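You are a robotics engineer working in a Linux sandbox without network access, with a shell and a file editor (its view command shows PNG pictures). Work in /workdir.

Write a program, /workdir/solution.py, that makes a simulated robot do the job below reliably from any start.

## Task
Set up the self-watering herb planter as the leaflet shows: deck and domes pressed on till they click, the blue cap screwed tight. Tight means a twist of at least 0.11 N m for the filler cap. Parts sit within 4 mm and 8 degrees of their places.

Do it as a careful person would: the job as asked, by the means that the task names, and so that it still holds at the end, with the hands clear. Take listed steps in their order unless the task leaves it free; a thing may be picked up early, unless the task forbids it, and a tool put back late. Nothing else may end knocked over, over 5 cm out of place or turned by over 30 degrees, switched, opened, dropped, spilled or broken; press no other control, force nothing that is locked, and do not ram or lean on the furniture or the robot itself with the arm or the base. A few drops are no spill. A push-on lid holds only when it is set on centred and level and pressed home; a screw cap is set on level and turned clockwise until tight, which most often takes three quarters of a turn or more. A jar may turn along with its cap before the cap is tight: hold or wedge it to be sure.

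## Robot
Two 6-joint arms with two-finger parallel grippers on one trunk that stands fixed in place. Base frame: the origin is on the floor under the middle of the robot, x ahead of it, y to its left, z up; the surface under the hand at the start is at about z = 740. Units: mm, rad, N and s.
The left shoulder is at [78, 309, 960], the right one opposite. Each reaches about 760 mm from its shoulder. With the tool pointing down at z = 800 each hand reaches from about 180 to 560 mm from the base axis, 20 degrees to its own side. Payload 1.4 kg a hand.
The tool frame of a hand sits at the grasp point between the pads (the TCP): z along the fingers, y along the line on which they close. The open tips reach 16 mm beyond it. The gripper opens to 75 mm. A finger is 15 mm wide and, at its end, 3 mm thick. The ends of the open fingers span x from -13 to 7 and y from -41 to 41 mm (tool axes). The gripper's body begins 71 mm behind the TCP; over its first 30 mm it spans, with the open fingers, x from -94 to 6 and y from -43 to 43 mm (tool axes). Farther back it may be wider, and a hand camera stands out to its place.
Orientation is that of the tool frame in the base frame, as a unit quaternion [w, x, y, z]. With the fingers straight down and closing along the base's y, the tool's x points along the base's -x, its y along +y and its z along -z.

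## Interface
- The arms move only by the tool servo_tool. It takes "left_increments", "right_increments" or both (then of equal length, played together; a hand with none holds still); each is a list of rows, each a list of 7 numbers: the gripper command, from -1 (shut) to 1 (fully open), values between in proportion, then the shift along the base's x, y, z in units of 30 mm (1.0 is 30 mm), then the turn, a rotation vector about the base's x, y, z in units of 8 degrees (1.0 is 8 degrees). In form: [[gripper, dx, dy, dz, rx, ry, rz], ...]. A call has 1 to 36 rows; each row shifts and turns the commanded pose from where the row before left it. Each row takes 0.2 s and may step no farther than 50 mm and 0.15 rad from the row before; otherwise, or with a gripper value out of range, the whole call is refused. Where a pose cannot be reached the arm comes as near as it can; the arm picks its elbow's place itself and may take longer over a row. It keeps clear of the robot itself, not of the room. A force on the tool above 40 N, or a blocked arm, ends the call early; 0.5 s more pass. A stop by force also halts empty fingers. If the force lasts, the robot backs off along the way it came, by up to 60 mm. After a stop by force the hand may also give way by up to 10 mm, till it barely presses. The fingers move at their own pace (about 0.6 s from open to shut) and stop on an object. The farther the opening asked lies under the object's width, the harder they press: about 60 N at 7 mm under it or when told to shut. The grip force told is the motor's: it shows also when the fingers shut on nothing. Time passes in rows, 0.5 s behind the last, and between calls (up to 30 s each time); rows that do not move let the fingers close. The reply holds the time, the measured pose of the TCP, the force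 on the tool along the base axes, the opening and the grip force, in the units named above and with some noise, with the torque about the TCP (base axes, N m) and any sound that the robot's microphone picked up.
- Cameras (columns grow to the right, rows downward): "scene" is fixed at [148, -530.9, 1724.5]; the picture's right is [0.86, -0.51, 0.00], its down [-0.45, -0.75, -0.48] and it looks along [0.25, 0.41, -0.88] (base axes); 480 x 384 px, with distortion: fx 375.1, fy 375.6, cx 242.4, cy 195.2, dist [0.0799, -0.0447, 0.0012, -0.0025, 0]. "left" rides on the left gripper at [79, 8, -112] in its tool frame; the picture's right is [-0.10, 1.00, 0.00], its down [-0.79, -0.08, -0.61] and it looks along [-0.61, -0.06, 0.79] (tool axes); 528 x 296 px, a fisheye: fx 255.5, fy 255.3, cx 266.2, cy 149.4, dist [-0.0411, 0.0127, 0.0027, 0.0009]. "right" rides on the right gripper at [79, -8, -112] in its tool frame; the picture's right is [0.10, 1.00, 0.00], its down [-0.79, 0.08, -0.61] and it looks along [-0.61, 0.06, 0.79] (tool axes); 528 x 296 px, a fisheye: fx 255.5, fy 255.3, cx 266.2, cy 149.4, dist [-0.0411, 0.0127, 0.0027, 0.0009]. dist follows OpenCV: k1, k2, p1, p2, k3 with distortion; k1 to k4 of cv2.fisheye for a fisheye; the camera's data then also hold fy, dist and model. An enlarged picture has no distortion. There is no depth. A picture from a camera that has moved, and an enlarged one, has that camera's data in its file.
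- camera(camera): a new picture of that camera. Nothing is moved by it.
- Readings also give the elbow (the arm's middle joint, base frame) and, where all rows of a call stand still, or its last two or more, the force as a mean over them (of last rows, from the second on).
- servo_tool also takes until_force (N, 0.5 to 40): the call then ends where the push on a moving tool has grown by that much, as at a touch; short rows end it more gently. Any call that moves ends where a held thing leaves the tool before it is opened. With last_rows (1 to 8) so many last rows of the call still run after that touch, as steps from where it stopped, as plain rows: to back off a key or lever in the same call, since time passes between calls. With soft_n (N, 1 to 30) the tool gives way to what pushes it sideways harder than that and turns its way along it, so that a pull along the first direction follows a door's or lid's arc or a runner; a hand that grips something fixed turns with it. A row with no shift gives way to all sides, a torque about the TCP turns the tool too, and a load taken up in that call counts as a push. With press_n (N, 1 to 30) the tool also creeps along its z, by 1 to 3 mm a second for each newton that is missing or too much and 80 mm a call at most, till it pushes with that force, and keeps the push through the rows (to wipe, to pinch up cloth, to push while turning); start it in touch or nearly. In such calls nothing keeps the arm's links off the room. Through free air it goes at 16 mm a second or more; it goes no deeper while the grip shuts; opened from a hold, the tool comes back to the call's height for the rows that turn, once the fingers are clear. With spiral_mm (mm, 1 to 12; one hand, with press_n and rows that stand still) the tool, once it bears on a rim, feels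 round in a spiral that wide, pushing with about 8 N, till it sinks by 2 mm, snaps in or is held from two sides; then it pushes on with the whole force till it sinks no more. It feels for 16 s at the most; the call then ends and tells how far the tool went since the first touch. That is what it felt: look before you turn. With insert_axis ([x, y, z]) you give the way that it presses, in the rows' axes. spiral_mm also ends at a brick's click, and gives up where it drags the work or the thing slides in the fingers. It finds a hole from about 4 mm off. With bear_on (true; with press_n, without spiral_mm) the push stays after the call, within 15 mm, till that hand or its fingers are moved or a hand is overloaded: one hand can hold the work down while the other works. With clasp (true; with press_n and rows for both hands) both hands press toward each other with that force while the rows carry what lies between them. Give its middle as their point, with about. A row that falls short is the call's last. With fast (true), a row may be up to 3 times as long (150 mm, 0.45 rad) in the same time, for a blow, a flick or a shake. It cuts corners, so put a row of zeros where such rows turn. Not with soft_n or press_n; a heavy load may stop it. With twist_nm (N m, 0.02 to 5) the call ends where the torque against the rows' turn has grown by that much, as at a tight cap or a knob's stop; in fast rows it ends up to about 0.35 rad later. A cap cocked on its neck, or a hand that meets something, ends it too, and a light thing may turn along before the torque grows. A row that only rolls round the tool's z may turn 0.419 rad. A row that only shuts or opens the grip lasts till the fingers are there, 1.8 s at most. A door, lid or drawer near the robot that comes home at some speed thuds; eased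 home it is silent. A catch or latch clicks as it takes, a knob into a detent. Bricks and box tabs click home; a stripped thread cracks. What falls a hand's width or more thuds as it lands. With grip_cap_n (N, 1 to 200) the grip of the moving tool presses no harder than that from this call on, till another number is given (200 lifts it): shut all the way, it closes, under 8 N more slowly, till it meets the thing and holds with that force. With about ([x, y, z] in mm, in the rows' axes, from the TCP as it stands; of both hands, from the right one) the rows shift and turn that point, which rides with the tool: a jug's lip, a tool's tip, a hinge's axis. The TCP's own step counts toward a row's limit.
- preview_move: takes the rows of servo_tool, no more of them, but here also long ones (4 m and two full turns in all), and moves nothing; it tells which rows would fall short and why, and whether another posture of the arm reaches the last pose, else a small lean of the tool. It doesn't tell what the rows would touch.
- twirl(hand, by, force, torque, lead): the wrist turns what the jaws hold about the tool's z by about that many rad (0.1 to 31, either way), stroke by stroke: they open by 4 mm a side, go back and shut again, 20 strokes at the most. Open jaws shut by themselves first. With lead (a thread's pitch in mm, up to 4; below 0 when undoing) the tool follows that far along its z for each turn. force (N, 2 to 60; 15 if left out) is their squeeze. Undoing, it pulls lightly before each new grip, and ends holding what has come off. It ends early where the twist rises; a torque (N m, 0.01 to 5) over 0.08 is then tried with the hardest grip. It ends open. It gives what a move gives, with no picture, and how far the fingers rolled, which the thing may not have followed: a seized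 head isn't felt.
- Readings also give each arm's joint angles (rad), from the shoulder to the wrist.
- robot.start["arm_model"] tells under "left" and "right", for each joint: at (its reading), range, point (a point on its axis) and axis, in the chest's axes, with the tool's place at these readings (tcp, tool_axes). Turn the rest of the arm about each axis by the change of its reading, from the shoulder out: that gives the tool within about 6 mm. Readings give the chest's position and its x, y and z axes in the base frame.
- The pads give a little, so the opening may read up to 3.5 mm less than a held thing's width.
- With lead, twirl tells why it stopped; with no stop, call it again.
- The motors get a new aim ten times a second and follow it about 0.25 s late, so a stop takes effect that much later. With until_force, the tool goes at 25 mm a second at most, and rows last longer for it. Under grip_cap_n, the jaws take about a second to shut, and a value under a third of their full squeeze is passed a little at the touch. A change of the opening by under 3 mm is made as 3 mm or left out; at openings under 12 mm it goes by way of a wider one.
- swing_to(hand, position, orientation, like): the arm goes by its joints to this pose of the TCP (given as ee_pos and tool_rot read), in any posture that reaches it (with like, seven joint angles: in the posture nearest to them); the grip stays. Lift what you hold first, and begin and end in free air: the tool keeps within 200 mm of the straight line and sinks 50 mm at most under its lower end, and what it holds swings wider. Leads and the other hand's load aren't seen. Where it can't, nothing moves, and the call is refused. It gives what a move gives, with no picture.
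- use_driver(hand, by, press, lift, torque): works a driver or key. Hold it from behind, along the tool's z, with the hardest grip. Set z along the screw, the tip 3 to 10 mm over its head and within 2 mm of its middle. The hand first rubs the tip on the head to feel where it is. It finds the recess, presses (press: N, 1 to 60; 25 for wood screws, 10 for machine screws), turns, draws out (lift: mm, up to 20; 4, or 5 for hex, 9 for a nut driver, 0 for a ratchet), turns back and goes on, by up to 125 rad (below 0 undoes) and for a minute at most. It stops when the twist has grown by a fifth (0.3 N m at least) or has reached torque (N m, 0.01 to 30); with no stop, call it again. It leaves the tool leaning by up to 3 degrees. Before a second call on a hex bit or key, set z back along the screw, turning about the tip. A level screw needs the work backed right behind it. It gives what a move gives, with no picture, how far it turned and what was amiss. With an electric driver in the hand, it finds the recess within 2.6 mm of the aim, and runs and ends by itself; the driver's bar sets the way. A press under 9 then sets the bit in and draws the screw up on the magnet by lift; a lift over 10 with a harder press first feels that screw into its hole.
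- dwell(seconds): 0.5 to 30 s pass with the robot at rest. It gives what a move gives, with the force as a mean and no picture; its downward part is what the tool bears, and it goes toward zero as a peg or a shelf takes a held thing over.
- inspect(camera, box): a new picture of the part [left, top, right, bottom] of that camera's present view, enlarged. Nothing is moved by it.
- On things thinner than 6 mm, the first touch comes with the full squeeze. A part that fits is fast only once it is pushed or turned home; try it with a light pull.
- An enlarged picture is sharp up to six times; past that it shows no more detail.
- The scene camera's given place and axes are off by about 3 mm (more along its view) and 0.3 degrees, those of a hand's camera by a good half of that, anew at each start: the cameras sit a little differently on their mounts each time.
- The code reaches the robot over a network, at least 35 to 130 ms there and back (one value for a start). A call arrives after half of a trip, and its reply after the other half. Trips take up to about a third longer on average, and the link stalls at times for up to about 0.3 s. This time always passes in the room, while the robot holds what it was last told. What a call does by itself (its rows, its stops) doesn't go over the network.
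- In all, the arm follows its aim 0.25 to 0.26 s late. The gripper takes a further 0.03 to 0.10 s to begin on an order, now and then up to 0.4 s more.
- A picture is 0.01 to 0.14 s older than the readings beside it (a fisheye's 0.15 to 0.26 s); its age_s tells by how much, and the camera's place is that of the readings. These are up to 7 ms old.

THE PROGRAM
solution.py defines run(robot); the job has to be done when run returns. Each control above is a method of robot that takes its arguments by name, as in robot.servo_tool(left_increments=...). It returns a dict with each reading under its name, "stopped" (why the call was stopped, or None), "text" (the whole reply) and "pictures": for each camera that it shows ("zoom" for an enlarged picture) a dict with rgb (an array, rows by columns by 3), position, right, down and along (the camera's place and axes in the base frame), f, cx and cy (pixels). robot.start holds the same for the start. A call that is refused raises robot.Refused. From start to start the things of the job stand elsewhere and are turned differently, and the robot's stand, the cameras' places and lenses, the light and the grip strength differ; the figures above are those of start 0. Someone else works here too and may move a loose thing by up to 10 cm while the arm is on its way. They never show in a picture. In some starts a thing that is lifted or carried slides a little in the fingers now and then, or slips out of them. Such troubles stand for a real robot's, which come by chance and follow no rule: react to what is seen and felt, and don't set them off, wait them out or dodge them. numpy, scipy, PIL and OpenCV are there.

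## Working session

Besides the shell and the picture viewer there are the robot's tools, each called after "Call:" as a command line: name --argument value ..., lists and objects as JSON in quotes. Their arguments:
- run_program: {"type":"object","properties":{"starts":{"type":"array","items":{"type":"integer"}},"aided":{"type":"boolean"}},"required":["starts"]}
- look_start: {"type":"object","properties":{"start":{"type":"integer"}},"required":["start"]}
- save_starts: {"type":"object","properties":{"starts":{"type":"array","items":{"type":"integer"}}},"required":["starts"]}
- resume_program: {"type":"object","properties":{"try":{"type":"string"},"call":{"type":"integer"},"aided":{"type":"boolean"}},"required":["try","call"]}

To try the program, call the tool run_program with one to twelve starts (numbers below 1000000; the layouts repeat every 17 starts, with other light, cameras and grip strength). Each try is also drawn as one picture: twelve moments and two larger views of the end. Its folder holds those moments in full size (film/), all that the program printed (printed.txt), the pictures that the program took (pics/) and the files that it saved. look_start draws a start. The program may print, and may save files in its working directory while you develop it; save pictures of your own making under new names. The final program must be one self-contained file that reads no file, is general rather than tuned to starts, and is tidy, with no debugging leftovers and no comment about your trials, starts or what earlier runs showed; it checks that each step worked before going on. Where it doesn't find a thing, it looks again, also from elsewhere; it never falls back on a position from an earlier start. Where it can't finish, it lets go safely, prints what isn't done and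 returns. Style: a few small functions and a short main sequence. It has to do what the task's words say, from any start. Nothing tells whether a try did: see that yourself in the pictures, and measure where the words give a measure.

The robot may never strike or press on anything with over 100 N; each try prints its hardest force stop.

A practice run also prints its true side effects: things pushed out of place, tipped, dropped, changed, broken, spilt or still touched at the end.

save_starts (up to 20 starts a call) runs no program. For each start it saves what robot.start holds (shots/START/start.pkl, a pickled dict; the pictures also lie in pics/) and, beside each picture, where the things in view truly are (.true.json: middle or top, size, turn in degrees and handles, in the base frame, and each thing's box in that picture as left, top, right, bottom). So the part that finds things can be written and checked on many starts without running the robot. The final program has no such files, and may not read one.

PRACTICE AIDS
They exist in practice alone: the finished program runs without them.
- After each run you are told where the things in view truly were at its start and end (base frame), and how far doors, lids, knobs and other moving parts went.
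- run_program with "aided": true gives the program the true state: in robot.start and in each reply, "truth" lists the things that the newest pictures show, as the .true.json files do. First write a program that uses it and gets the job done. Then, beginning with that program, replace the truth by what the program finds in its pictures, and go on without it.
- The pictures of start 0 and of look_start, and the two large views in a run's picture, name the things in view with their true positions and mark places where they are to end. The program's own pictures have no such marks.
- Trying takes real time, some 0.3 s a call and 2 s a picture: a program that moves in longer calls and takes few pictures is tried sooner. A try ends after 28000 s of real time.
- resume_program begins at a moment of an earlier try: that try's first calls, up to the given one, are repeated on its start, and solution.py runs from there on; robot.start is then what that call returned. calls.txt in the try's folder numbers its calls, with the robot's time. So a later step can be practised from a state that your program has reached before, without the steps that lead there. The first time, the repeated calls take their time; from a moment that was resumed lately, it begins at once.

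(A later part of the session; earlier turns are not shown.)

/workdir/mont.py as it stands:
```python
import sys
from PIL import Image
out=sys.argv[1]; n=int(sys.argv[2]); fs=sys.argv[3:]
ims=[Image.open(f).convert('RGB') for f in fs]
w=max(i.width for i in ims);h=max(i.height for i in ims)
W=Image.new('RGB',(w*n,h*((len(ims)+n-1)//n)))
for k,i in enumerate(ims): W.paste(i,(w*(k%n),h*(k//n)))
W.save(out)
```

View /workdir/m.png

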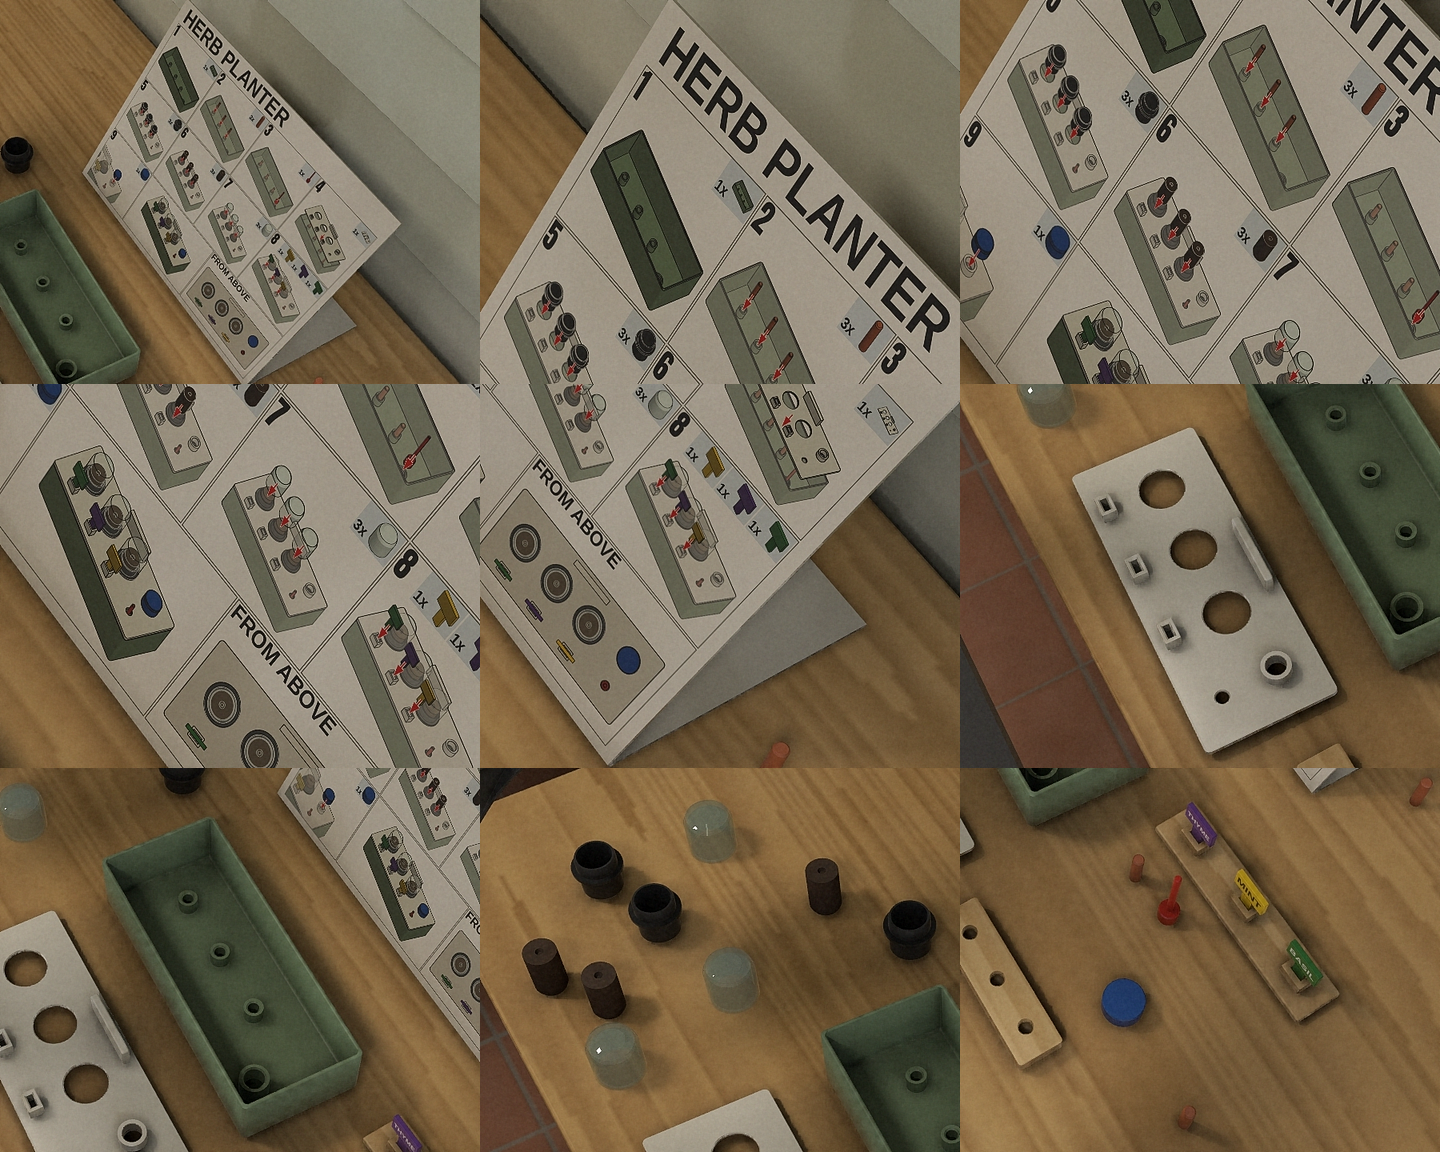

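View /workdir/runs/003_start1/film.png

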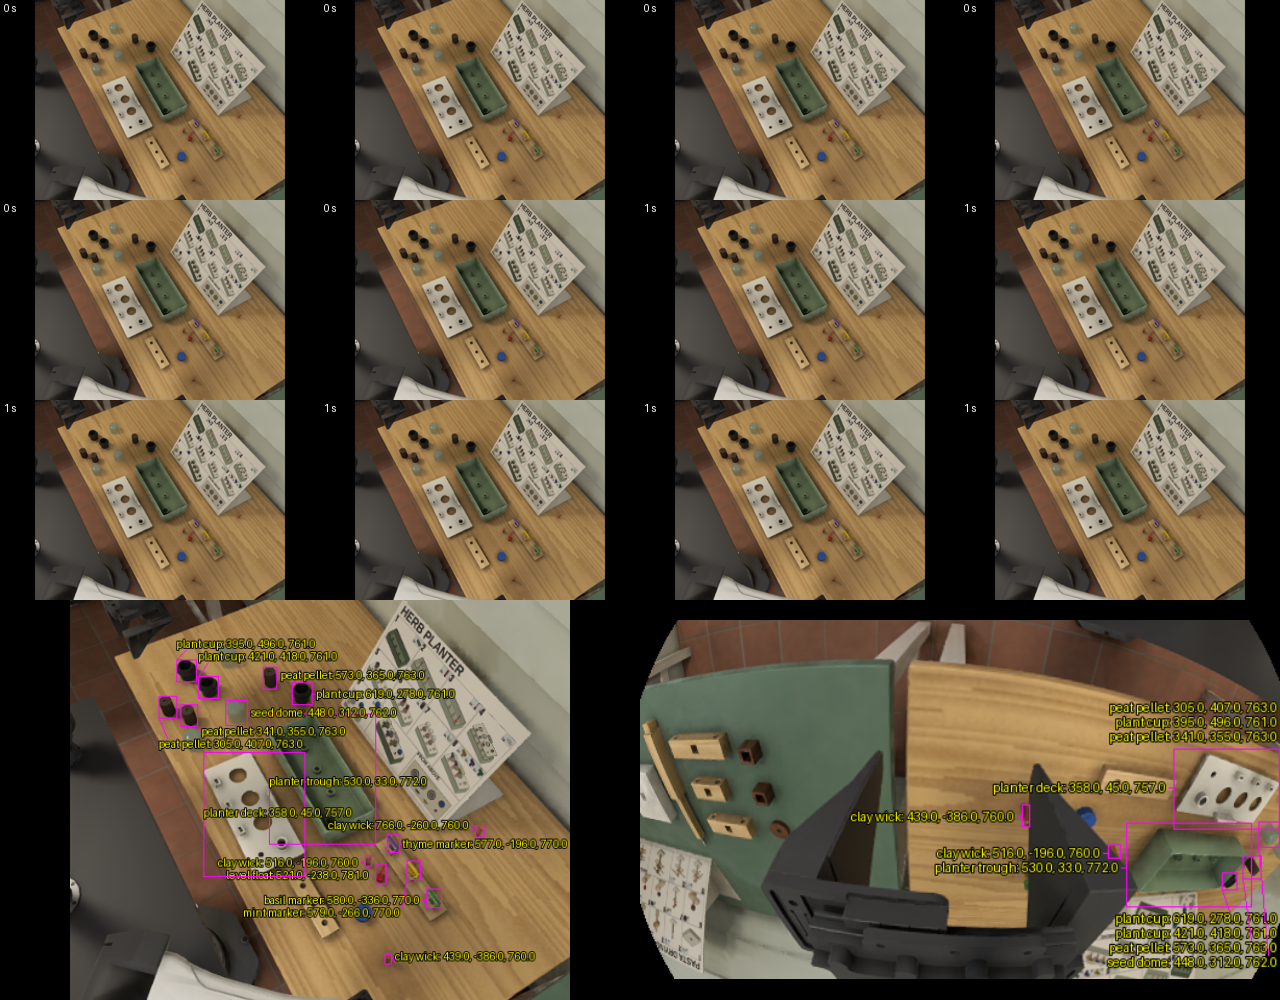

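```bash
cd /workdir; python3 - <<'E'
import json,glob
for i in range(17):
    d={}
    for c in ['scene','left','right']:
        for t in json.load(open(f'shots/{i}/pics/000_{c}.true.json'))['things']:
            d[(t['name'],tuple(t['centre']))]=t
    print(i, '; '.join(f"{k[0].split()[-1] if 'marker' not in k[0] else k[0][:2]} {int(k[1][0])},{int(k[1][1])}"+(f" y{int(t['yaw'])}" if k[0].split()[-1] in('trough','deck','marker') else '') for k,t in sorted(d.items())))
import pickle
for i in range(17):
    s=pickle.load(open(f'shots/{i}/start.pkl','rb'))
    print(i,s['left_ee_pos'],s['left_tool_rot'],s['right_ee_pos'],s['right_tool_rot'],s['chest position'])
E
```

```text
0 ba 543,-365 y-90; wick 308,-324; wick 472,-254; wick 662,-257; float 593,-240; mi 543,-295 y-90; pellet 530,359; pellet 549,273; pellet 639,270; cup 357,317; cup 409,415; cup 477,551; deck 348,63 y-92; trough 543,39 y-106; dome 394,535; th 544,-225 y-90
1 ba 580,-336 y-89; wick 439,-386; wick 516,-196; wick 766,-260; float 521,-238; mi 579,-266 y-89; pellet 305,407; pellet 341,355; pellet 573,365; cup 395,496; cup 421,418; cup 619,278; deck 358,45 y-93; trough 530,33 y-93; dome 448,312; th 577,-196 y-89
2 ba 567,-225 y-84; wick 288,-262; wick 479,-257; wick 544,-325; float 457,-74; mi 559,-155 y-84; pellet 527,385; pellet 617,328; pellet 636,563; cup 382,662; cup 484,482; cup 572,662; deck 352,128 y-94; trough 548,124 y87; dome 304,515; th 552,-86 y-84
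3 ba 574,-352 y-82; wick 269,-199; wick 422,-161; wick 511,-152; float 431,-234; mi 564,-282 y-82; pellet 281,333; pellet 348,468; pellet 732,499; cup 417,258; cup 626,385; cup 657,268; deck 362,52 y-89; trough 521,26 y86; dome 528,291; th 555,-213 y-82
4 ba 502,-310 y-92; wick 233,-174; wick 364,-134; wick 538,-371; float 397,-193; mi 504,-240 y-92; pellet 284,514; pellet 606,362; pellet 690,430; cup 259,268; cup 269,410; cup 384,332; deck 285,42 y-90; trough 520,35 y85; dome 527,282; th 506,-170 y-92
5 ba 575,-353 y-94; wick 417,-219; wick 452,-3; wick 689,-443; float 454,-145; mi 580,-284 y-94; pellet 352,245; pellet 468,293; pellet 617,429; cup 308,403; cup 458,198; cup 534,469; deck 347,-21 y-96; trough 572,-6 y-98; dome 549,223; th 585,-214 y-94
6 ba 570,-311 y-71; wick 309,-181; wick 417,-242; wick 575,-396; float 433,-150; mi 547,-245 y-71; pellet 406,263; pellet 474,321; pellet 509,260; cup 315,279; cup 381,472; cup 594,564; deck 352,47 y-90; trough 554,61 y-93; dome 610,288; th 525,-179 y-71
7 ba 686,-375 y-84; wick 275,-91; wick 402,-381; wick 539,-442; float 499,-188; mi 678,-306 y-84; pellet 352,309; pellet 357,502; pellet 472,409; cup 323,380; cup 398,209; cup 431,477; deck 361,-31 y-89; trough 548,6 y-105; dome 547,231; th 670,-236 y-84
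8 ba 526,-464 y-91; wick 421,-429; wick 425,-203; wick 713,-374; float 505,-256; mi 527,-394 y-91; pellet 344,220; pellet 373,318; pellet 431,225; cup 369,385; cup 452,331; cup 588,170; deck 344,-21 y-86; trough 536,-45 y-83; dome 657,445; th 529,-324 y-91
9 ba 524,-463 y-97; wick 300,-345; wick 380,-417; wick 536,-253; float 418,-195; mi 532,-393 y-97; pellet 495,150; pellet 639,111; pellet 656,376; cup 409,297; cup 567,181; cup 741,155; deck 353,1 y-76; trough 524,-48 y-90; dome 728,238; th 541,-324 y-97
10 ba 524,-299 y-90; wick 424,-253; wick 572,-328; wick 590,-200; float 440,-187; mi 523,-229 y-90; pellet 352,388; pellet 623,105; pellet 627,10; cup 365,305; cup 484,286; cup 554,488; deck 370,72 y86; trough 524,52 y-90; dome 629,297; th 523,-159 y-90
11 ba 624,-306 y-91; wick 282,-136; wick 440,-362; wick 612,-79; float 536,-198; mi 625,-236 y-91; pellet 318,373; pellet 347,313; pellet 429,255; cup 552,542; cup 562,270; cup 738,410; deck 349,66 y-93; trough 515,41 y-94; dome 451,359; th 626,-166 y-91
12 ba 631,-219 y-84; wick 292,-306; wick 297,-251; wick 570,-361; float 438,-185; mi 624,-150 y-84; pellet 448,328; pellet 558,365; pellet 564,304; cup 365,571; cup 373,287; cup 636,294; deck 351,36 y-90; trough 506,76 y-90; dome 363,388; th 617,-80 y-84
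13 ba 541,-319 y-107; wick 427,-180; wick 464,-135; wick 691,-222; float 480,-195; mi 562,-252 y-107; pellet 419,453; pellet 573,237; pellet 711,423; cup 338,521; cup 363,344; cup 438,362; deck 355,64 y-99; trough 515,38 y-91; dome 520,392; th 582,-185 y-107
14 ba 522,-450 y-87; wick 280,-131; wick 429,-371; wick 548,-249; float 458,-320; mi 518,-380 y-87; pellet 363,305; pellet 423,211; pellet 633,298; cup 309,202; cup 387,454; cup 516,353; deck 373,-43 y-93; trough 549,-69 y-81; dome 496,254; th 514,-310 y-87
15 ba 573,-419 y-73; wick 407,-419; wick 482,-378; wick 656,-403; float 438,-287; mi 553,-352 y-73; pellet 478,146; pellet 572,311; pellet 615,-41; cup 340,386; cup 418,221; cup 590,133; deck 342,6 y-93; trough 510,-74 y-90; dome 417,337; th 533,-285 y-73
16 ba 528,-398 y-94; wick 423,-398; wick 572,-196; wick 627,-310; float 462,-264; mi 533,-328 y-94; pellet 303,231; pellet 574,203; pellet 759,356; cup 308,439; cup 330,519; cup 502,244; deck 361,-15 y-91; trough 540,-21 y-90; dome 418,374; th 538,-258 y-94
0 [277.3, 438.8, 966.7] [-0.013, -0.007, 1.0, 0.001] [243.7, -484.8, 1023.4] [-0.003, 0.007, 1.0, -0.003] [-0.2, 0.1, 960.1]
1 [280.8, 430.7, 968.5] [-0.01, -0.007, 1.0, 0.003] [240.0, -495.3, 968.4] [-0.003, 0.008, 1.0, -0.003] [0.1, 0.1, 960.0]
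2 [245.0, 481.3, 1014.9] [-0.005, -0.006, 1.0, 0.001] [278.6, -440.3, 1016.0] [-0.003, 0.007, 1.0, 0.0] [0.1, 0.0, 960.0]
3 [314.3, 103.1, 971.9] [-0.003, 0.008, 1.0, -0.007] [239.0, -485.5, 1022.2] [-0.003, 0.007, 1.0, -0.004] [0.1, -0.0, 960.0]
4 [274.4, 445.0, 968.8] [-0.008, -0.007, 1.0, -0.004] [304.2, -130.8, 970.6] [-0.004, -0.007, 1.0, 0.006] [-0.2, 0.0, 960.0]
5 [281.5, 433.5, 987.4] [-0.007, -0.006, 1.0, 0.002] [286.5, -169.0, 1001.8] [-0.001, -0.007, 1.0, 0.008] [-0.1, 0.2, 960.0]
6 [272.4, 447.1, 996.6] [-0.007, -0.006, 1.0, 0.004] [252.4, -477.9, 967.5] [0.001, 0.007, 1.0, -0.001] [-0.0, -0.0, 960.1]
7 [279.4, 434.7, 1006.3] [-0.01, -0.005, 1.0, 0.003] [241.6, -487.6, 967.0] [-0.003, 0.006, 1.0, -0.004] [0.0, 0.1, 960.0]
8 [301.5, 394.4, 968.0] [-0.011, -0.007, 1.0, 0.003] [298.7, -257.9, 989.3] [-0.001, -0.003, 1.0, 0.003] [-0.1, 0.1, 960.0]
9 [296.7, 407.2, 967.2] [-0.009, -0.005, 1.0, 0.002] [216.8, -511.4, 967.6] [-0.003, 0.007, 1.0, -0.003] [0.1, 0.1, 959.9]
10 [269.4, 449.5, 966.5] [-0.013, -0.006, 1.0, -0.001] [253.9, -476.1, 989.7] [-0.003, 0.008, 1.0, -0.002] [0.0, 0.1, 960.0]
11 [271.1, 453.3, 1005.7] [-0.006, -0.004, 1.0, 0.0] [302.7, -135.0, 970.3] [-0.003, -0.006, 1.0, 0.007] [0.0, -0.0, 960.0]
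12 [271.5, 452.0, 966.0] [-0.009, -0.006, 1.0, 0.002] [304.7, -130.8, 969.7] [-0.002, -0.009, 1.0, 0.008] [-0.1, -0.1, 959.9]
13 [282.7, 435.5, 967.6] [-0.01, -0.008, 1.0, -0.001] [240.4, -488.3, 997.1] [-0.003, 0.005, 1.0, -0.003] [-0.1, 0.3, 960.1]
14 [305.0, 386.0, 968.6] [-0.011, -0.006, 1.0, 0.006] [321.9, -275.2, 970.5] [0.003, -0.002, 1.0, 0.004] [-0.0, -0.2, 960.0]
15 [293.1, 410.0, 965.4] [-0.011, -0.005, 1.0, 0.001] [219.0, -507.7, 967.6] [-0.007, 0.008, 1.0, -0.001] [0.0, 0.0, 960.1]
16 [300.6, 404.4, 969.3] [-0.002, -0.006, 1.0, 0.002] [326.4, -222.1, 969.7] [0.001, -0.003, 1.0, 0.006] [0.2, -0.0, 959.9]
```

```bash
cd /workdir; cat > solution.py <<'E'
import numpy as np, pickle, time
def proj(c,P):
    d=np.array(P,float)-c['position']
    return np.array([c['cx']+c['f']*(d@c['right'])/(d@c['along']),c['cy']+c['f']*(d@c['down'])/(d@c['along'])])
def run(robot):
    c=robot.start['pictures']['scene']
    T=[t for t in robot.start['truth'] if t['name']=='planter trough'][0]
    P=np.array(T['centre'])+[200,0,100]
    u=proj(c,P); w=c['f']/np.linalg.norm(P-c['position'])*230
    b=[max(0,int(u[0]-w*1.25)),max(0,int(u[1]-w)),min(480,int(u[0]+w*1.25)),min(384,int(u[1]+w))]
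    r=robot.inspect(camera='scene',box=b)
E
```

```text
(no output)
```

Call:
run_program --starts '[0,2,3,4,5,7,10,11,13,16,17,18]' --aided true

```text
start 0: the program ran to its end; ended at 0 s after 1 calls; force stops 0; side effects: none; picture: runs/004_start0/film.png
truly, at the start (base frame, mm): planter trough middle [543.0, 39.0, 772.0], turned -106.0 degrees; clay wick middle [308.0, -324.0, 760.0], turned 63.0 degrees; plant cup middle [409.0, 415.0, 761.0], turned 84.0 degrees; peat pellet middle [530.0, 359.0, 763.0], turned 117.0 degrees; basil marker middle [543.0, -365.0, 770.0], turned -90.0 degrees; clay wick middle [472.0, -254.0, 760.0], turned -119.0 degrees; plant cup middle [357.0, 317.0, 761.0], turned -156.0 degrees; peat pellet middle [639.0, 270.0, 763.0], turned -61.0 degrees; thyme marker middle [544.0, -225.0, 770.0], turned -90.0 degrees; clay wick middle [662.0, -257.0, 760.0], turned -66.0 degrees; plant cup middle [477.0, 551.0, 761.0], turned 159.0 degrees; peat pellet middle [549.0, 273.0, 763.0], turned -149.0 degrees; mint marker middle [543.0, -295.0, 770.0], turned -90.0 degrees; level float middle [593.0, -240.0, 781.0], turned -116.0 degrees; planter deck middle [348.0, 63.0, 757.0], turned -92.0 degrees; seed dome middle [394.0, 535.0, 762.0], turned 18.0 degrees
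truly, at the end (base frame, mm): planter trough middle [543.0, 39.0, 772.0], turned -106.0 degrees; clay wick middle [308.0, -324.0, 760.0], turned 63.0 degrees; plant cup middle [409.0, 415.0, 761.0], turned 84.0 degrees; peat pellet middle [530.0, 359.0, 763.0], turned 117.0 degrees; basil marker middle [543.0, -365.0, 770.0], turned -90.0 degrees; clay wick middle [472.0, -254.0, 760.0], turned -119.0 degrees; plant cup middle [357.0, 317.0, 761.0], turned -156.0 degrees; peat pellet middle [639.0, 270.0, 763.0], turned -61.0 degrees; thyme marker middle [544.0, -225.0, 770.0], turned -90.0 degrees; clay wick middle [662.0, -257.0, 760.0], turned -66.0 degrees; plant cup middle [477.0, 551.0, 761.0], turned 159.0 degrees; peat pellet middle [549.0, 273.0, 763.0], turned -149.0 degrees; mint marker middle [543.0, -295.0, 770.0], turned -90.0 degrees; level float middle [593.0, -240.0, 781.0], turned -116.0 degrees; planter deck middle [348.0, 63.0, 757.0], turned -92.0 degrees; seed dome middle [394.0, 535.0, 762.0], turned 18.0 degrees

start 2: the program ran to its end; ended at 0 s after 1 calls; force stops 0; side effects: none; picture: runs/004_start2/film.png
truly, at the start (base frame, mm): planter trough middle [548.0, 124.0, 772.0], turned 87.0 degrees; clay wick middle [479.0, -257.0, 760.0], turned 121.0 degrees; plant cup middle [484.0, 482.0, 761.0], turned -152.0 degrees; peat pellet middle [527.0, 385.0, 763.0], turned -93.0 degrees; basil marker middle [567.0, -225.0, 770.0], turned -84.0 degrees; clay wick middle [544.0, -325.0, 760.0], turned 133.0 degrees; plant cup middle [572.0, 662.0, 761.0], turned 76.0 degrees; peat pellet middle [617.0, 328.0, 763.0], turned 151.0 degrees; thyme marker middle [552.0, -86.0, 770.0], turned -84.0 degrees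; clay wick middle [288.0, -262.0, 760.0], turned 15.0 degrees; plant cup middle [382.0, 662.0, 761.0], turned 104.0 degrees; peat pellet middle [636.0, 563.0, 763.0], turned -49.0 degrees; mint marker middle [559.0, -155.0, 770.0], turned -84.0 degrees; level float middle [457.0, -74.0, 781.0], turned -70.0 degrees; planter deck middle [352.0, 128.0, 757.0], turned -94.0 degrees; seed dome middle [304.0, 515.0, 762.0], turned -33.0 degrees
truly, at the end (base frame, mm): planter trough middle [548.0, 124.0, 772.0], turned 87.0 degrees; clay wick middle [479.0, -257.0, 760.0], turned 121.0 degrees; plant cup middle [484.0, 482.0, 761.0], turned -152.0 degrees; peat pellet middle [527.0, 385.0, 763.0], turned -93.0 degrees; basil marker middle [567.0, -225.0, 770.0], turned -84.0 degrees; clay wick middle [544.0, -325.0, 760.0], turned 133.0 degrees; plant cup middle [572.0, 662.0, 761.0], turned 76.0 degrees; peat pellet middle [617.0, 328.0, 763.0], turned 151.0 degrees; thyme marker middle [552.0, -86.0, 770.0], turned -84.0 degrees; clay wick middle [288.0, -262.0, 760.0], turned 15.0 degrees; plant cup middle [382.0, 662.0, 761.0], turned 104.0 degrees; peat pellet middle [636.0, 563.0, 763.0], turned -49.0 degrees; mint marker middle [559.0, -155.0, 770.0], turned -84.0 degrees; level float middle [457.0, -74.0, 781.0], turned -70.0 degrees; planter deck middle [352.0, 128.0, 757.0], turned -94.0 degrees; seed dome middle [304.0, 515.0, 762.0], turned -33.0 degrees

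start 3: the program ran to its end; ended at 0 s after 1 calls; force stops 0; side effects: none; picture: runs/004_start3/film.png
truly, at the start (base frame, mm): planter trough middle [521.0, 26.0, 772.0], turned 86.0 degrees; clay wick middle [422.0, -161.0, 760.0], turned -103.0 degrees; plant cup middle [657.0, 268.0, 761.0], turned -19.0 degrees; peat pellet middle [348.0, 468.0, 763.0], turned -45.0 degrees; basil marker middle [574.0, -352.0, 770.0], turned -82.0 degrees; clay wick middle [511.0, -152.0, 760.0], turned -88.0 degrees; plant cup middle [417.0, 258.0, 761.0], turned -152.0 degrees; peat pellet middle [732.0, 499.0, 763.0], turned -38.0 degrees; thyme marker middle [555.0, -213.0, 770.0], turned -82.0 degrees; clay wick middle [269.0, -199.0, 760.0], turned 131.0 degrees; plant cup middle [626.0, 385.0, 761.0], turned 91.0 degrees; peat pellet middle [281.0, 333.0, 763.0], turned 122.0 degrees; mint marker middle [564.0, -282.0, 770.0], turned -82.0 degrees; level float middle [431.0, -234.0, 781.0], turned -100.0 degrees; planter deck middle [362.0, 52.0, 757.0], turned -89.0 degrees; seed dome middle [528.0, 291.0, 762.0], turned -165.0 degrees
truly, at the end (base frame, mm): planter trough middle [521.0, 26.0, 772.0], turned 86.0 degrees; clay wick middle [422.0, -161.0, 760.0], turned -103.0 degrees; plant cup middle [657.0, 268.0, 761.0], turned -19.0 degrees; peat pellet middle [348.0, 468.0, 763.0], turned -45.0 degrees; basil marker middle [574.0, -352.0, 770.0], turned -82.0 degrees; clay wick middle [511.0, -152.0, 760.0], turned -88.0 degrees; plant cup middle [417.0, 258.0, 761.0], turned -152.0 degrees; peat pellet middle [732.0, 499.0, 763.0], turned -38.0 degrees; thyme marker middle [555.0, -213.0, 770.0], turned -82.0 degrees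; clay wick middle [269.0, -199.0, 760.0], turned 131.0 degrees; plant cup middle [626.0, 385.0, 761.0], turned 91.0 degrees; peat pellet middle [281.0, 333.0, 763.0], turned 122.0 degrees; mint marker middle [564.0, -282.0, 770.0], turned -82.0 degrees; level float middle [431.0, -234.0, 781.0], turned -100.0 degrees; planter deck middle [362.0, 52.0, 757.0], turned -89.0 degrees; seed dome middle [528.0, 291.0, 762.0], turned -165.0 degrees

start 4: the program ran to its end; ended at 0 s after 1 calls; force stops 0; side effects: none; picture: runs/004_start4/film.png
truly, at the start (base frame, mm): planter trough middle [520.0, 35.0, 772.0], turned 85.0 degrees; clay wick middle [233.0, -174.0, 760.0], turned 105.0 degrees; plant cup middle [259.0, 268.0, 761.0], turned -159.0 degrees; peat pellet middle [284.0, 514.0, 763.0], turned -24.0 degrees; basil marker middle [502.0, -310.0, 770.0], turned -92.0 degrees; clay wick middle [538.0, -371.0, 760.0], turned -28.0 degrees; plant cup middle [384.0, 332.0, 761.0], turned -36.0 degrees; peat pellet middle [606.0, 362.0, 763.0], turned -62.0 degrees; thyme marker middle [506.0, -170.0, 770.0], turned -92.0 degrees; clay wick middle [364.0, -134.0, 760.0], turned -118.0 degrees; plant cup middle [269.0, 410.0, 761.0], turned -159.0 degrees; peat pellet middle [690.0, 430.0, 763.0], turned -151.0 degrees; mint marker middle [504.0, -240.0, 770.0], turned -92.0 degrees; level float middle [397.0, -193.0, 781.0], turned -59.0 degrees; planter deck middle [285.0, 42.0, 757.0], turned -90.0 degrees; seed dome middle [527.0, 282.0, 762.0], turned 13.0 degrees
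truly, at the end (base frame, mm): planter trough middle [520.0, 35.0, 772.0], turned 85.0 degrees; clay wick middle [233.0, -174.0, 760.0], turned 105.0 degrees; plant cup middle [259.0, 268.0, 761.0], turned -159.0 degrees; peat pellet middle [284.0, 514.0, 763.0], turned -24.0 degrees; basil marker middle [502.0, -310.0, 770.0], turned -92.0 degrees; clay wick middle [538.0, -371.0, 760.0], turned -28.0 degrees; plant cup middle [384.0, 332.0, 761.0], turned -36.0 degrees; peat pellet middle [606.0, 362.0, 763.0], turned -62.0 degrees; thyme marker middle [506.0, -170.0, 770.0], turned -92.0 degrees; clay wick middle [364.0, -134.0, 760.0], turned -118.0 degrees; plant cup middle [269.0, 410.0, 761.0], turned -159.0 degrees; peat pellet middle [690.0, 430.0, 763.0], turned -151.0 degrees; mint marker middle [504.0, -240.0, 770.0], turned -92.0 degrees; level float middle [397.0, -193.0, 781.0], turned -59.0 degrees; planter deck middle [285.0, 42.0, 757.0], turned -90.0 degrees; seed dome middle [527.0, 282.0, 762.0], turned 13.0 degrees

start 5: the program ran to its end; ended at 0 s after 1 calls; force stops 0; side effects: none; picture: runs/004_start5/film.png
truly, at the start (base frame, mm): planter trough middle [572.0, -6.0, 772.0], turned -98.0 degrees; clay wick middle [689.0, -443.0, 760.0], turned 131.0 degrees; plant cup middle [308.0, 403.0, 761.0], turned -70.0 degrees; peat pellet middle [617.0, 429.0, 763.0], turned 0.0 degrees; basil marker middle [575.0, -353.0, 770.0], turned -94.0 degrees; clay wick middle [417.0, -219.0, 760.0], turned -70.0 degrees; plant cup middle [534.0, 469.0, 761.0], turned -40.0 degrees; peat pellet middle [352.0, 245.0, 763.0], turned 31.0 degrees; thyme marker middle [585.0, -214.0, 770.0], turned -94.0 degrees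; clay wick middle [452.0, -3.0, 760.0], turned 157.0 degrees; plant cup middle [458.0, 198.0, 761.0], turned 162.0 degrees; peat pellet middle [468.0, 293.0, 763.0], turned 133.0 degrees; mint marker middle [580.0, -284.0, 770.0], turned -94.0 degrees; level float middle [454.0, -145.0, 781.0], turned -70.0 degrees; planter deck middle [347.0, -21.0, 757.0], turned -96.0 degrees; seed dome middle [549.0, 223.0, 762.0], turned -2.0 degrees
truly, at the end (base frame, mm): planter trough middle [572.0, -6.0, 772.0], turned -98.0 degrees; clay wick middle [689.0, -443.0, 760.0], turned 131.0 degrees; plant cup middle [308.0, 403.0, 761.0], turned -70.0 degrees; peat pellet middle [617.0, 429.0, 763.0], turned 0.0 degrees; basil marker middle [575.0, -353.0, 770.0], turned -94.0 degrees; clay wick middle [417.0, -219.0, 760.0], turned -70.0 degrees; plant cup middle [534.0, 469.0, 761.0], turned -40.0 degrees; peat pellet middle [352.0, 245.0, 763.0], turned 31.0 degrees; thyme marker middle [585.0, -214.0, 770.0], turned -94.0 degrees; clay wick middle [452.0, -3.0, 760.0], turned 157.0 degrees; plant cup middle [458.0, 198.0, 761.0], turned 162.0 degrees; peat pellet middle [468.0, 293.0, 763.0], turned 133.0 degrees; mint marker middle [580.0, -284.0, 770.0], turned -94.0 degrees; level float middle [454.0, -145.0, 781.0], turned -70.0 degrees; planter deck middle [347.0, -21.0, 757.0], turned -96.0 degrees; seed dome middle [549.0, 223.0, 762.0], turned -2.0 degrees

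start 7: the program ran to its end; ended at 0 s after 1 calls; force stops 0; side effects: none; picture: runs/004_start7/film.png
truly, at the start (base frame, mm): planter trough middle [548.0, 6.0, 772.0], turned -105.0 degrees; clay wick middle [275.0, -91.0, 760.0], turned -168.0 degrees; plant cup middle [398.0, 209.0, 761.0], turned 60.0 degrees; peat pellet middle [472.0, 409.0, 763.0], turned 150.0 degrees; basil marker middle [686.0, -375.0, 770.0], turned -84.0 degrees; clay wick middle [402.0, -381.0, 760.0], turned 2.0 degrees; plant cup middle [323.0, 380.0, 761.0], turned -4.0 degrees; peat pellet middle [352.0, 309.0, 763.0], turned -173.0 degrees; thyme marker middle [670.0, -236.0, 770.0], turned -84.0 degrees; clay wick middle [539.0, -442.0, 760.0], turned -158.0 degrees; plant cup middle [431.0, 477.0, 761.0], turned -10.0 degrees; peat pellet middle [357.0, 502.0, 763.0], turned 75.0 degrees; mint marker middle [678.0, -306.0, 770.0], turned -84.0 degrees; level float middle [499.0, -188.0, 781.0], turned -101.0 degrees; planter deck middle [361.0, -31.0, 757.0], turned -89.0 degrees; seed dome middle [547.0, 231.0, 762.0], turned 106.0 degrees
truly, at the end (base frame, mm): planter trough middle [548.0, 6.0, 772.0], turned -105.0 degrees; clay wick middle [275.0, -91.0, 760.0], turned -168.0 degrees; plant cup middle [398.0, 209.0, 761.0], turned 60.0 degrees; peat pellet middle [472.0, 409.0, 763.0], turned 150.0 degrees; basil marker middle [686.0, -375.0, 770.0], turned -84.0 degrees; clay wick middle [402.0, -381.0, 760.0], turned 2.0 degrees; plant cup middle [323.0, 380.0, 761.0], turned -4.0 degrees; peat pellet middle [352.0, 309.0, 763.0], turned -173.0 degrees; thyme marker middle [670.0, -236.0, 770.0], turned -84.0 degrees; clay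 wick middle [539.0, -442.0, 760.0], turned -158.0 degrees; plant cup middle [431.0, 477.0, 761.0], turned -10.0 degrees; peat pellet middle [357.0, 502.0, 763.0], turned 75.0 degrees; mint marker middle [678.0, -306.0, 770.0], turned -84.0 degrees; level float middle [499.0, -188.0, 781.0], turned -101.0 degrees; planter deck middle [361.0, -31.0, 757.0], turned -89.0 degrees; seed dome middle [547.0, 231.0, 762.0], turned 106.0 degrees

start 10: the program ran to its end; ended at 0 s after 1 calls; force stops 0; side effects: none; picture: runs/004_start10/film.png
truly, at the start (base frame, mm): planter trough middle [524.0, 52.0, 772.0], turned -90.0 degrees; clay wick middle [424.0, -253.0, 760.0], turned -9.0 degrees; plant cup middle [484.0, 286.0, 761.0], turned -81.0 degrees; peat pellet middle [627.0, 10.0, 763.0], turned 174.0 degrees; basil marker middle [524.0, -299.0, 770.0], turned -90.0 degrees; clay wick middle [590.0, -200.0, 760.0], turned 38.0 degrees; plant cup middle [365.0, 305.0, 761.0], turned -74.0 degrees; peat pellet middle [623.0, 105.0, 763.0], turned 72.0 degrees; thyme marker middle [523.0, -159.0, 770.0], turned -90.0 degrees; clay wick middle [572.0, -328.0, 760.0], turned -149.0 degrees; plant cup middle [554.0, 488.0, 761.0], turned -86.0 degrees; peat pellet middle [352.0, 388.0, 763.0], turned -14.0 degrees; mint marker middle [523.0, -229.0, 770.0], turned -90.0 degrees; level float middle [440.0, -187.0, 781.0], turned -93.0 degrees; planter deck middle [370.0, 72.0, 757.0], turned 86.0 degrees; seed dome middle [629.0, 297.0, 762.0], turned 171.0 degrees
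truly, at the end (base frame, mm): planter trough middle [524.0, 52.0, 772.0], turned -90.0 degrees; clay wick middle [424.0, -253.0, 760.0], turned -9.0 degrees; plant cup middle [484.0, 286.0, 761.0], turned -81.0 degrees; peat pellet middle [627.0, 10.0, 763.0], turned 174.0 degrees; basil marker middle [524.0, -299.0, 770.0], turned -90.0 degrees; clay wick middle [590.0, -200.0, 760.0], turned 38.0 degrees; plant cup middle [365.0, 305.0, 761.0], turned -74.0 degrees; peat pellet middle [623.0, 105.0, 763.0], turned 72.0 degrees; thyme marker middle [523.0, -159.0, 770.0], turned -90.0 degrees; clay wick middle [572.0, -328.0, 760.0], turned -149.0 degrees; plant cup middle [554.0, 488.0, 761.0], turned -86.0 degrees; peat pellet middle [352.0, 388.0, 763.0], turned -14.0 degrees; mint marker middle [523.0, -229.0, 770.0], turned -90.0 degrees; level float middle [440.0, -187.0, 781.0], turned -93.0 degrees; planter deck middle [370.0, 72.0, 757.0], turned 86.0 degrees; seed dome middle [629.0, 297.0, 762.0], turned 171.0 degrees

start 11: the program ran to its end; ended at 0 s after 1 calls; force stops 0; side effects: none; picture: runs/004_start11/film.png
truly, at the start (base frame, mm): planter trough middle [515.0, 41.0, 772.0], turned -94.0 degrees; clay wick middle [440.0, -362.0, 760.0], turned -179.0 degrees; plant cup middle [738.0, 410.0, 761.0], turned 62.0 degrees; peat pellet middle [318.0, 373.0, 763.0], turned -133.0 degrees; basil marker middle [624.0, -306.0, 770.0], turned -91.0 degrees; clay wick middle [282.0, -136.0, 760.0], turned 171.0 degrees; plant cup middle [562.0, 270.0, 761.0], turned 87.0 degrees; peat pellet middle [347.0, 313.0, 763.0], turned -26.0 degrees; thyme marker middle [626.0, -166.0, 770.0], turned -91.0 degrees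; clay wick middle [612.0, -79.0, 760.0], turned 110.0 degrees; plant cup middle [552.0, 542.0, 761.0], turned 172.0 degrees; peat pellet middle [429.0, 255.0, 763.0], turned 70.0 degrees; mint marker middle [625.0, -236.0, 770.0], turned -91.0 degrees; level float middle [536.0, -198.0, 781.0], turned -96.0 degrees; planter deck middle [349.0, 66.0, 757.0], turned -93.0 degrees; seed dome middle [451.0, 359.0, 762.0], turned -169.0 degrees
truly, at the end (base frame, mm): planter trough middle [515.0, 41.0, 772.0], turned -94.0 degrees; clay wick middle [440.0, -362.0, 760.0], turned -179.0 degrees; plant cup middle [738.0, 410.0, 761.0], turned 62.0 degrees; peat pellet middle [318.0, 373.0, 763.0], turned -133.0 degrees; basil marker middle [624.0, -306.0, 770.0], turned -91.0 degrees; clay wick middle [282.0, -136.0, 760.0], turned 171.0 degrees; plant cup middle [562.0, 270.0, 761.0], turned 87.0 degrees; peat pellet middle [347.0, 313.0, 763.0], turned -26.0 degrees; thyme marker middle [626.0, -166.0, 770.0], turned -91.0 degrees; clay wick middle [612.0, -79.0, 760.0], turned 110.0 degrees; plant cup middle [552.0, 542.0, 761.0], turned 172.0 degrees; peat pellet middle [429.0, 255.0, 763.0], turned 70.0 degrees; mint marker middle [625.0, -236.0, 770.0], turned -91.0 degrees; level float middle [536.0, -198.0, 781.0], turned -96.0 degrees; planter deck middle [349.0, 66.0, 757.0], turned -93.0 degrees; seed dome middle [451.0, 359.0, 762.0], turned -169.0 degrees

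start 13: the program ran to its end; ended at 0 s after 1 calls; force stops 0; side effects: none; picture: runs/004_start13/film.png
truly, at the start (base frame, mm): planter trough middle [515.0, 38.0, 772.0], turned -91.0 degrees; clay wick middle [691.0, -222.0, 760.0], turned 113.0 degrees; plant cup middle [438.0, 362.0, 761.0], turned -73.0 degrees; peat pellet middle [419.0, 453.0, 763.0], turned 77.0 degrees; basil marker middle [541.0, -319.0, 770.0], turned -107.0 degrees; clay wick middle [427.0, -180.0, 760.0], turned 121.0 degrees; plant cup middle [363.0, 344.0, 761.0], turned 2.0 degrees; peat pellet middle [711.0, 423.0, 763.0], turned 100.0 degrees; thyme marker middle [582.0, -185.0, 770.0], turned -107.0 degrees; clay wick middle [464.0, -135.0, 760.0], turned 129.0 degrees; plant cup middle [338.0, 521.0, 761.0], turned 17.0 degrees; peat pellet middle [573.0, 237.0, 763.0], turned 82.0 degrees; mint marker middle [562.0, -252.0, 770.0], turned -107.0 degrees; level float middle [480.0, -195.0, 781.0], turned -56.0 degrees; planter deck middle [355.0, 64.0, 757.0], turned -99.0 degrees; seed dome middle [520.0, 392.0, 762.0], turned -77.0 degrees
truly, at the end (base frame, mm): planter trough middle [515.0, 38.0, 772.0], turned -91.0 degrees; clay wick middle [691.0, -222.0, 760.0], turned 113.0 degrees; plant cup middle [438.0, 362.0, 761.0], turned -73.0 degrees; peat pellet middle [419.0, 453.0, 763.0], turned 77.0 degrees; basil marker middle [541.0, -319.0, 770.0], turned -107.0 degrees; clay wick middle [427.0, -180.0, 760.0], turned 121.0 degrees; plant cup middle [363.0, 344.0, 761.0], turned 2.0 degrees; peat pellet middle [711.0, 423.0, 763.0], turned 100.0 degrees; thyme marker middle [582.0, -185.0, 770.0], turned -107.0 degrees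; clay wick middle [464.0, -135.0, 760.0], turned 129.0 degrees; plant cup middle [338.0, 521.0, 761.0], turned 17.0 degrees; peat pellet middle [573.0, 237.0, 763.0], turned 82.0 degrees; mint marker middle [562.0, -252.0, 770.0], turned -107.0 degrees; level float middle [480.0, -195.0, 781.0], turned -56.0 degrees; planter deck middle [355.0, 64.0, 757.0], turned -99.0 degrees; seed dome middle [520.0, 392.0, 762.0], turned -77.0 degrees

start 16: the program ran to its end; ended at 0 s after 1 calls; force stops 0; side effects: none; picture: runs/004_start16/film.png
truly, at the start (base frame, mm): planter trough middle [540.0, -21.0, 772.0], turned -90.0 degrees; clay wick middle [572.0, -196.0, 760.0], turned -21.0 degrees; plant cup middle [502.0, 244.0, 761.0], turned -104.0 degrees; peat pellet middle [574.0, 203.0, 763.0], turned 111.0 degrees; basil marker middle [528.0, -398.0, 770.0], turned -94.0 degrees; clay wick middle [423.0, -398.0, 760.0], turned -120.0 degrees; plant cup middle [330.0, 519.0, 761.0], turned 3.0 degrees; peat pellet middle [303.0, 231.0, 763.0], turned -68.0 degrees; thyme marker middle [538.0, -258.0, 770.0], turned -94.0 degrees; clay wick middle [627.0, -310.0, 760.0], turned 4.0 degrees; plant cup middle [308.0, 439.0, 761.0], turned 43.0 degrees; peat pellet middle [759.0, 356.0, 763.0], turned 8.0 degrees; mint marker middle [533.0, -328.0, 770.0], turned -94.0 degrees; level float middle [462.0, -264.0, 781.0], turned -73.0 degrees; planter deck middle [361.0, -15.0, 757.0], turned -91.0 degrees; seed dome middle [418.0, 374.0, 762.0], turned -108.0 degrees
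truly, at the end (base frame, mm): planter trough middle [540.0, -21.0, 772.0], turned -90.0 degrees; clay wick middle [572.0, -196.0, 760.0], turned -21.0 degrees; plant cup middle [502.0, 244.0, 761.0], turned -104.0 degrees; peat pellet middle [574.0, 203.0, 763.0], turned 111.0 degrees; basil marker middle [528.0, -398.0, 770.0], turned -94.0 degrees; clay wick middle [423.0, -398.0, 760.0], turned -120.0 degrees; plant cup middle [330.0, 519.0, 761.0], turned 3.0 degrees; peat pellet middle [303.0, 231.0, 763.0], turned -68.0 degrees; thyme marker middle [538.0, -258.0, 770.0], turned -94.0 degrees; clay wick middle [627.0, -310.0, 760.0], turned 4.0 degrees; plant cup middle [308.0, 439.0, 761.0], turned 43.0 degrees; peat pellet middle [759.0, 356.0, 763.0], turned 8.0 degrees; mint marker middle [533.0, -328.0, 770.0], turned -94.0 degrees; level float middle [462.0, -264.0, 781.0], turned -73.0 degrees; planter deck middle [361.0, -15.0, 757.0], turned -91.0 degrees; seed dome middle [418.0, 374.0, 762.0], turned -108.0 degrees

start 17: the program ran to its end; ended at 0 s after 1 calls; force stops 0; side effects: none; picture: runs/004_start17/film.png
truly, at the start (base frame, mm): planter trough middle [543.0, 39.0, 772.0], turned -106.0 degrees; clay wick middle [308.0, -324.0, 760.0], turned 63.0 degrees; plant cup middle [409.0, 415.0, 761.0], turned 84.0 degrees; peat pellet middle [530.0, 359.0, 763.0], turned 117.0 degrees; basil marker middle [543.0, -365.0, 770.0], turned -90.0 degrees; clay wick middle [472.0, -254.0, 760.0], turned -119.0 degrees; plant cup middle [357.0, 317.0, 761.0], turned -156.0 degrees; peat pellet middle [639.0, 270.0, 763.0], turned -61.0 degrees; thyme marker middle [544.0, -225.0, 770.0], turned -90.0 degrees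; clay wick middle [662.0, -257.0, 760.0], turned -66.0 degrees; plant cup middle [477.0, 551.0, 761.0], turned 159.0 degrees; peat pellet middle [549.0, 273.0, 763.0], turned -149.0 degrees; mint marker middle [543.0, -295.0, 770.0], turned -90.0 degrees; level float middle [593.0, -240.0, 781.0], turned -116.0 degrees; planter deck middle [348.0, 63.0, 757.0], turned -92.0 degrees; seed dome middle [394.0, 535.0, 762.0], turned 18.0 degrees
truly, at the end (base frame, mm): planter trough middle [543.0, 39.0, 772.0], turned -106.0 degrees; clay wick middle [308.0, -324.0, 760.0], turned 63.0 degrees; plant cup middle [409.0, 415.0, 761.0], turned 84.0 degrees; peat pellet middle [530.0, 359.0, 763.0], turned 117.0 degrees; basil marker middle [543.0, -365.0, 770.0], turned -90.0 degrees; clay wick middle [472.0, -254.0, 760.0], turned -119.0 degrees; plant cup middle [357.0, 317.0, 761.0], turned -156.0 degrees; peat pellet middle [639.0, 270.0, 763.0], turned -61.0 degrees; thyme marker middle [544.0, -225.0, 770.0], turned -90.0 degrees; clay wick middle [662.0, -257.0, 760.0], turned -66.0 degrees; plant cup middle [477.0, 551.0, 761.0], turned 159.0 degrees; peat pellet middle [549.0, 273.0, 763.0], turned -149.0 degrees; mint marker middle [543.0, -295.0, 770.0], turned -90.0 degrees; level float middle [593.0, -240.0, 781.0], turned -116.0 degrees; planter deck middle [348.0, 63.0, 757.0], turned -92.0 degrees; seed dome middle [394.0, 535.0, 762.0], turned 18.0 degrees

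start 18: the program ran to its end; ended at 0 s after 1 calls; force stops 0; side effects: none; picture: runs/004_start18/film.png
truly, at the start (base frame, mm): planter trough middle [530.0, 33.0, 772.0], turned -93.0 degrees; clay wick middle [516.0, -196.0, 760.0], turned -121.0 degrees; plant cup middle [619.0, 278.0, 761.0], turned 77.0 degrees; peat pellet middle [341.0, 355.0, 763.0], turned -180.0 degrees; basil marker middle [580.0, -336.0, 770.0], turned -89.0 degrees; clay wick middle [439.0, -386.0, 760.0], turned 3.0 degrees; plant cup middle [421.0, 418.0, 761.0], turned 26.0 degrees; peat pellet middle [573.0, 365.0, 763.0], turned -106.0 degrees; thyme marker middle [577.0, -196.0, 770.0], turned -89.0 degrees; plant cup middle [395.0, 496.0, 761.0], turned -178.0 degrees; peat pellet middle [305.0, 407.0, 763.0], turned 85.0 degrees; mint marker middle [579.0, -266.0, 770.0], turned -89.0 degrees; level float middle [521.0, -238.0, 781.0], turned -77.0 degrees; planter deck middle [358.0, 45.0, 757.0], turned -93.0 degrees; seed dome middle [448.0, 312.0, 762.0], turned 58.0 degrees; seed dome middle [322.0, 286.0, 762.0], turned 81.0 degrees
truly, at the end (base frame, mm): planter trough middle [530.0, 33.0, 772.0], turned -93.0 degrees; clay wick middle [516.0, -196.0, 760.0], turned -121.0 degrees; plant cup middle [619.0, 278.0, 761.0], turned 77.0 degrees; peat pellet middle [341.0, 355.0, 763.0], turned -180.0 degrees; basil marker middle [580.0, -336.0, 770.0], turned -89.0 degrees; clay wick middle [439.0, -386.0, 760.0], turned 3.0 degrees; plant cup middle [421.0, 418.0, 761.0], turned 26.0 degrees; peat pellet middle [573.0, 365.0, 763.0], turned -106.0 degrees; thyme marker middle [577.0, -196.0, 770.0], turned -89.0 degrees;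 clay wick middle [766.0, -260.0, 760.0], turned 152.0 degrees; plant cup middle [395.0, 496.0, 761.0], turned -178.0 degrees; peat pellet middle [305.0, 407.0, 763.0], turned 85.0 degrees; mint marker middle [579.0, -266.0, 770.0], turned -89.0 degrees; level float middle [521.0, -238.0, 781.0], turned -77.0 degrees; planter deck middle [358.0, 45.0, 757.0], turned -93.0 degrees; seed dome middle [448.0, 312.0, 762.0], turned 58.0 degrees
```

```bash
cd /workdir; ls runs; python3 mont.py m.png 4 runs/0{04,05,06,07,08,09,10,11,12,13,14,15}*/pics/*zoom*.png
```

```text
002_start1
003_start1
004_start0
004_start10
004_start11
004_start13
004_start16
004_start17
004_start18
004_start2
004_start3
004_start4
004_start5
004_start7Traceback (most recent call last):
  File "/workdir/mont.py", line 4, in <module>
    ims=[Image.open(f).convert('RGB') for f in fs]
         ~~~~~~~~~~^^^
    fp = builtins.open(filename, "rb")
FileNotFoundError: [Errno 2] No such file or directory: 'runs/005*/pics/*zoom*.png'
```

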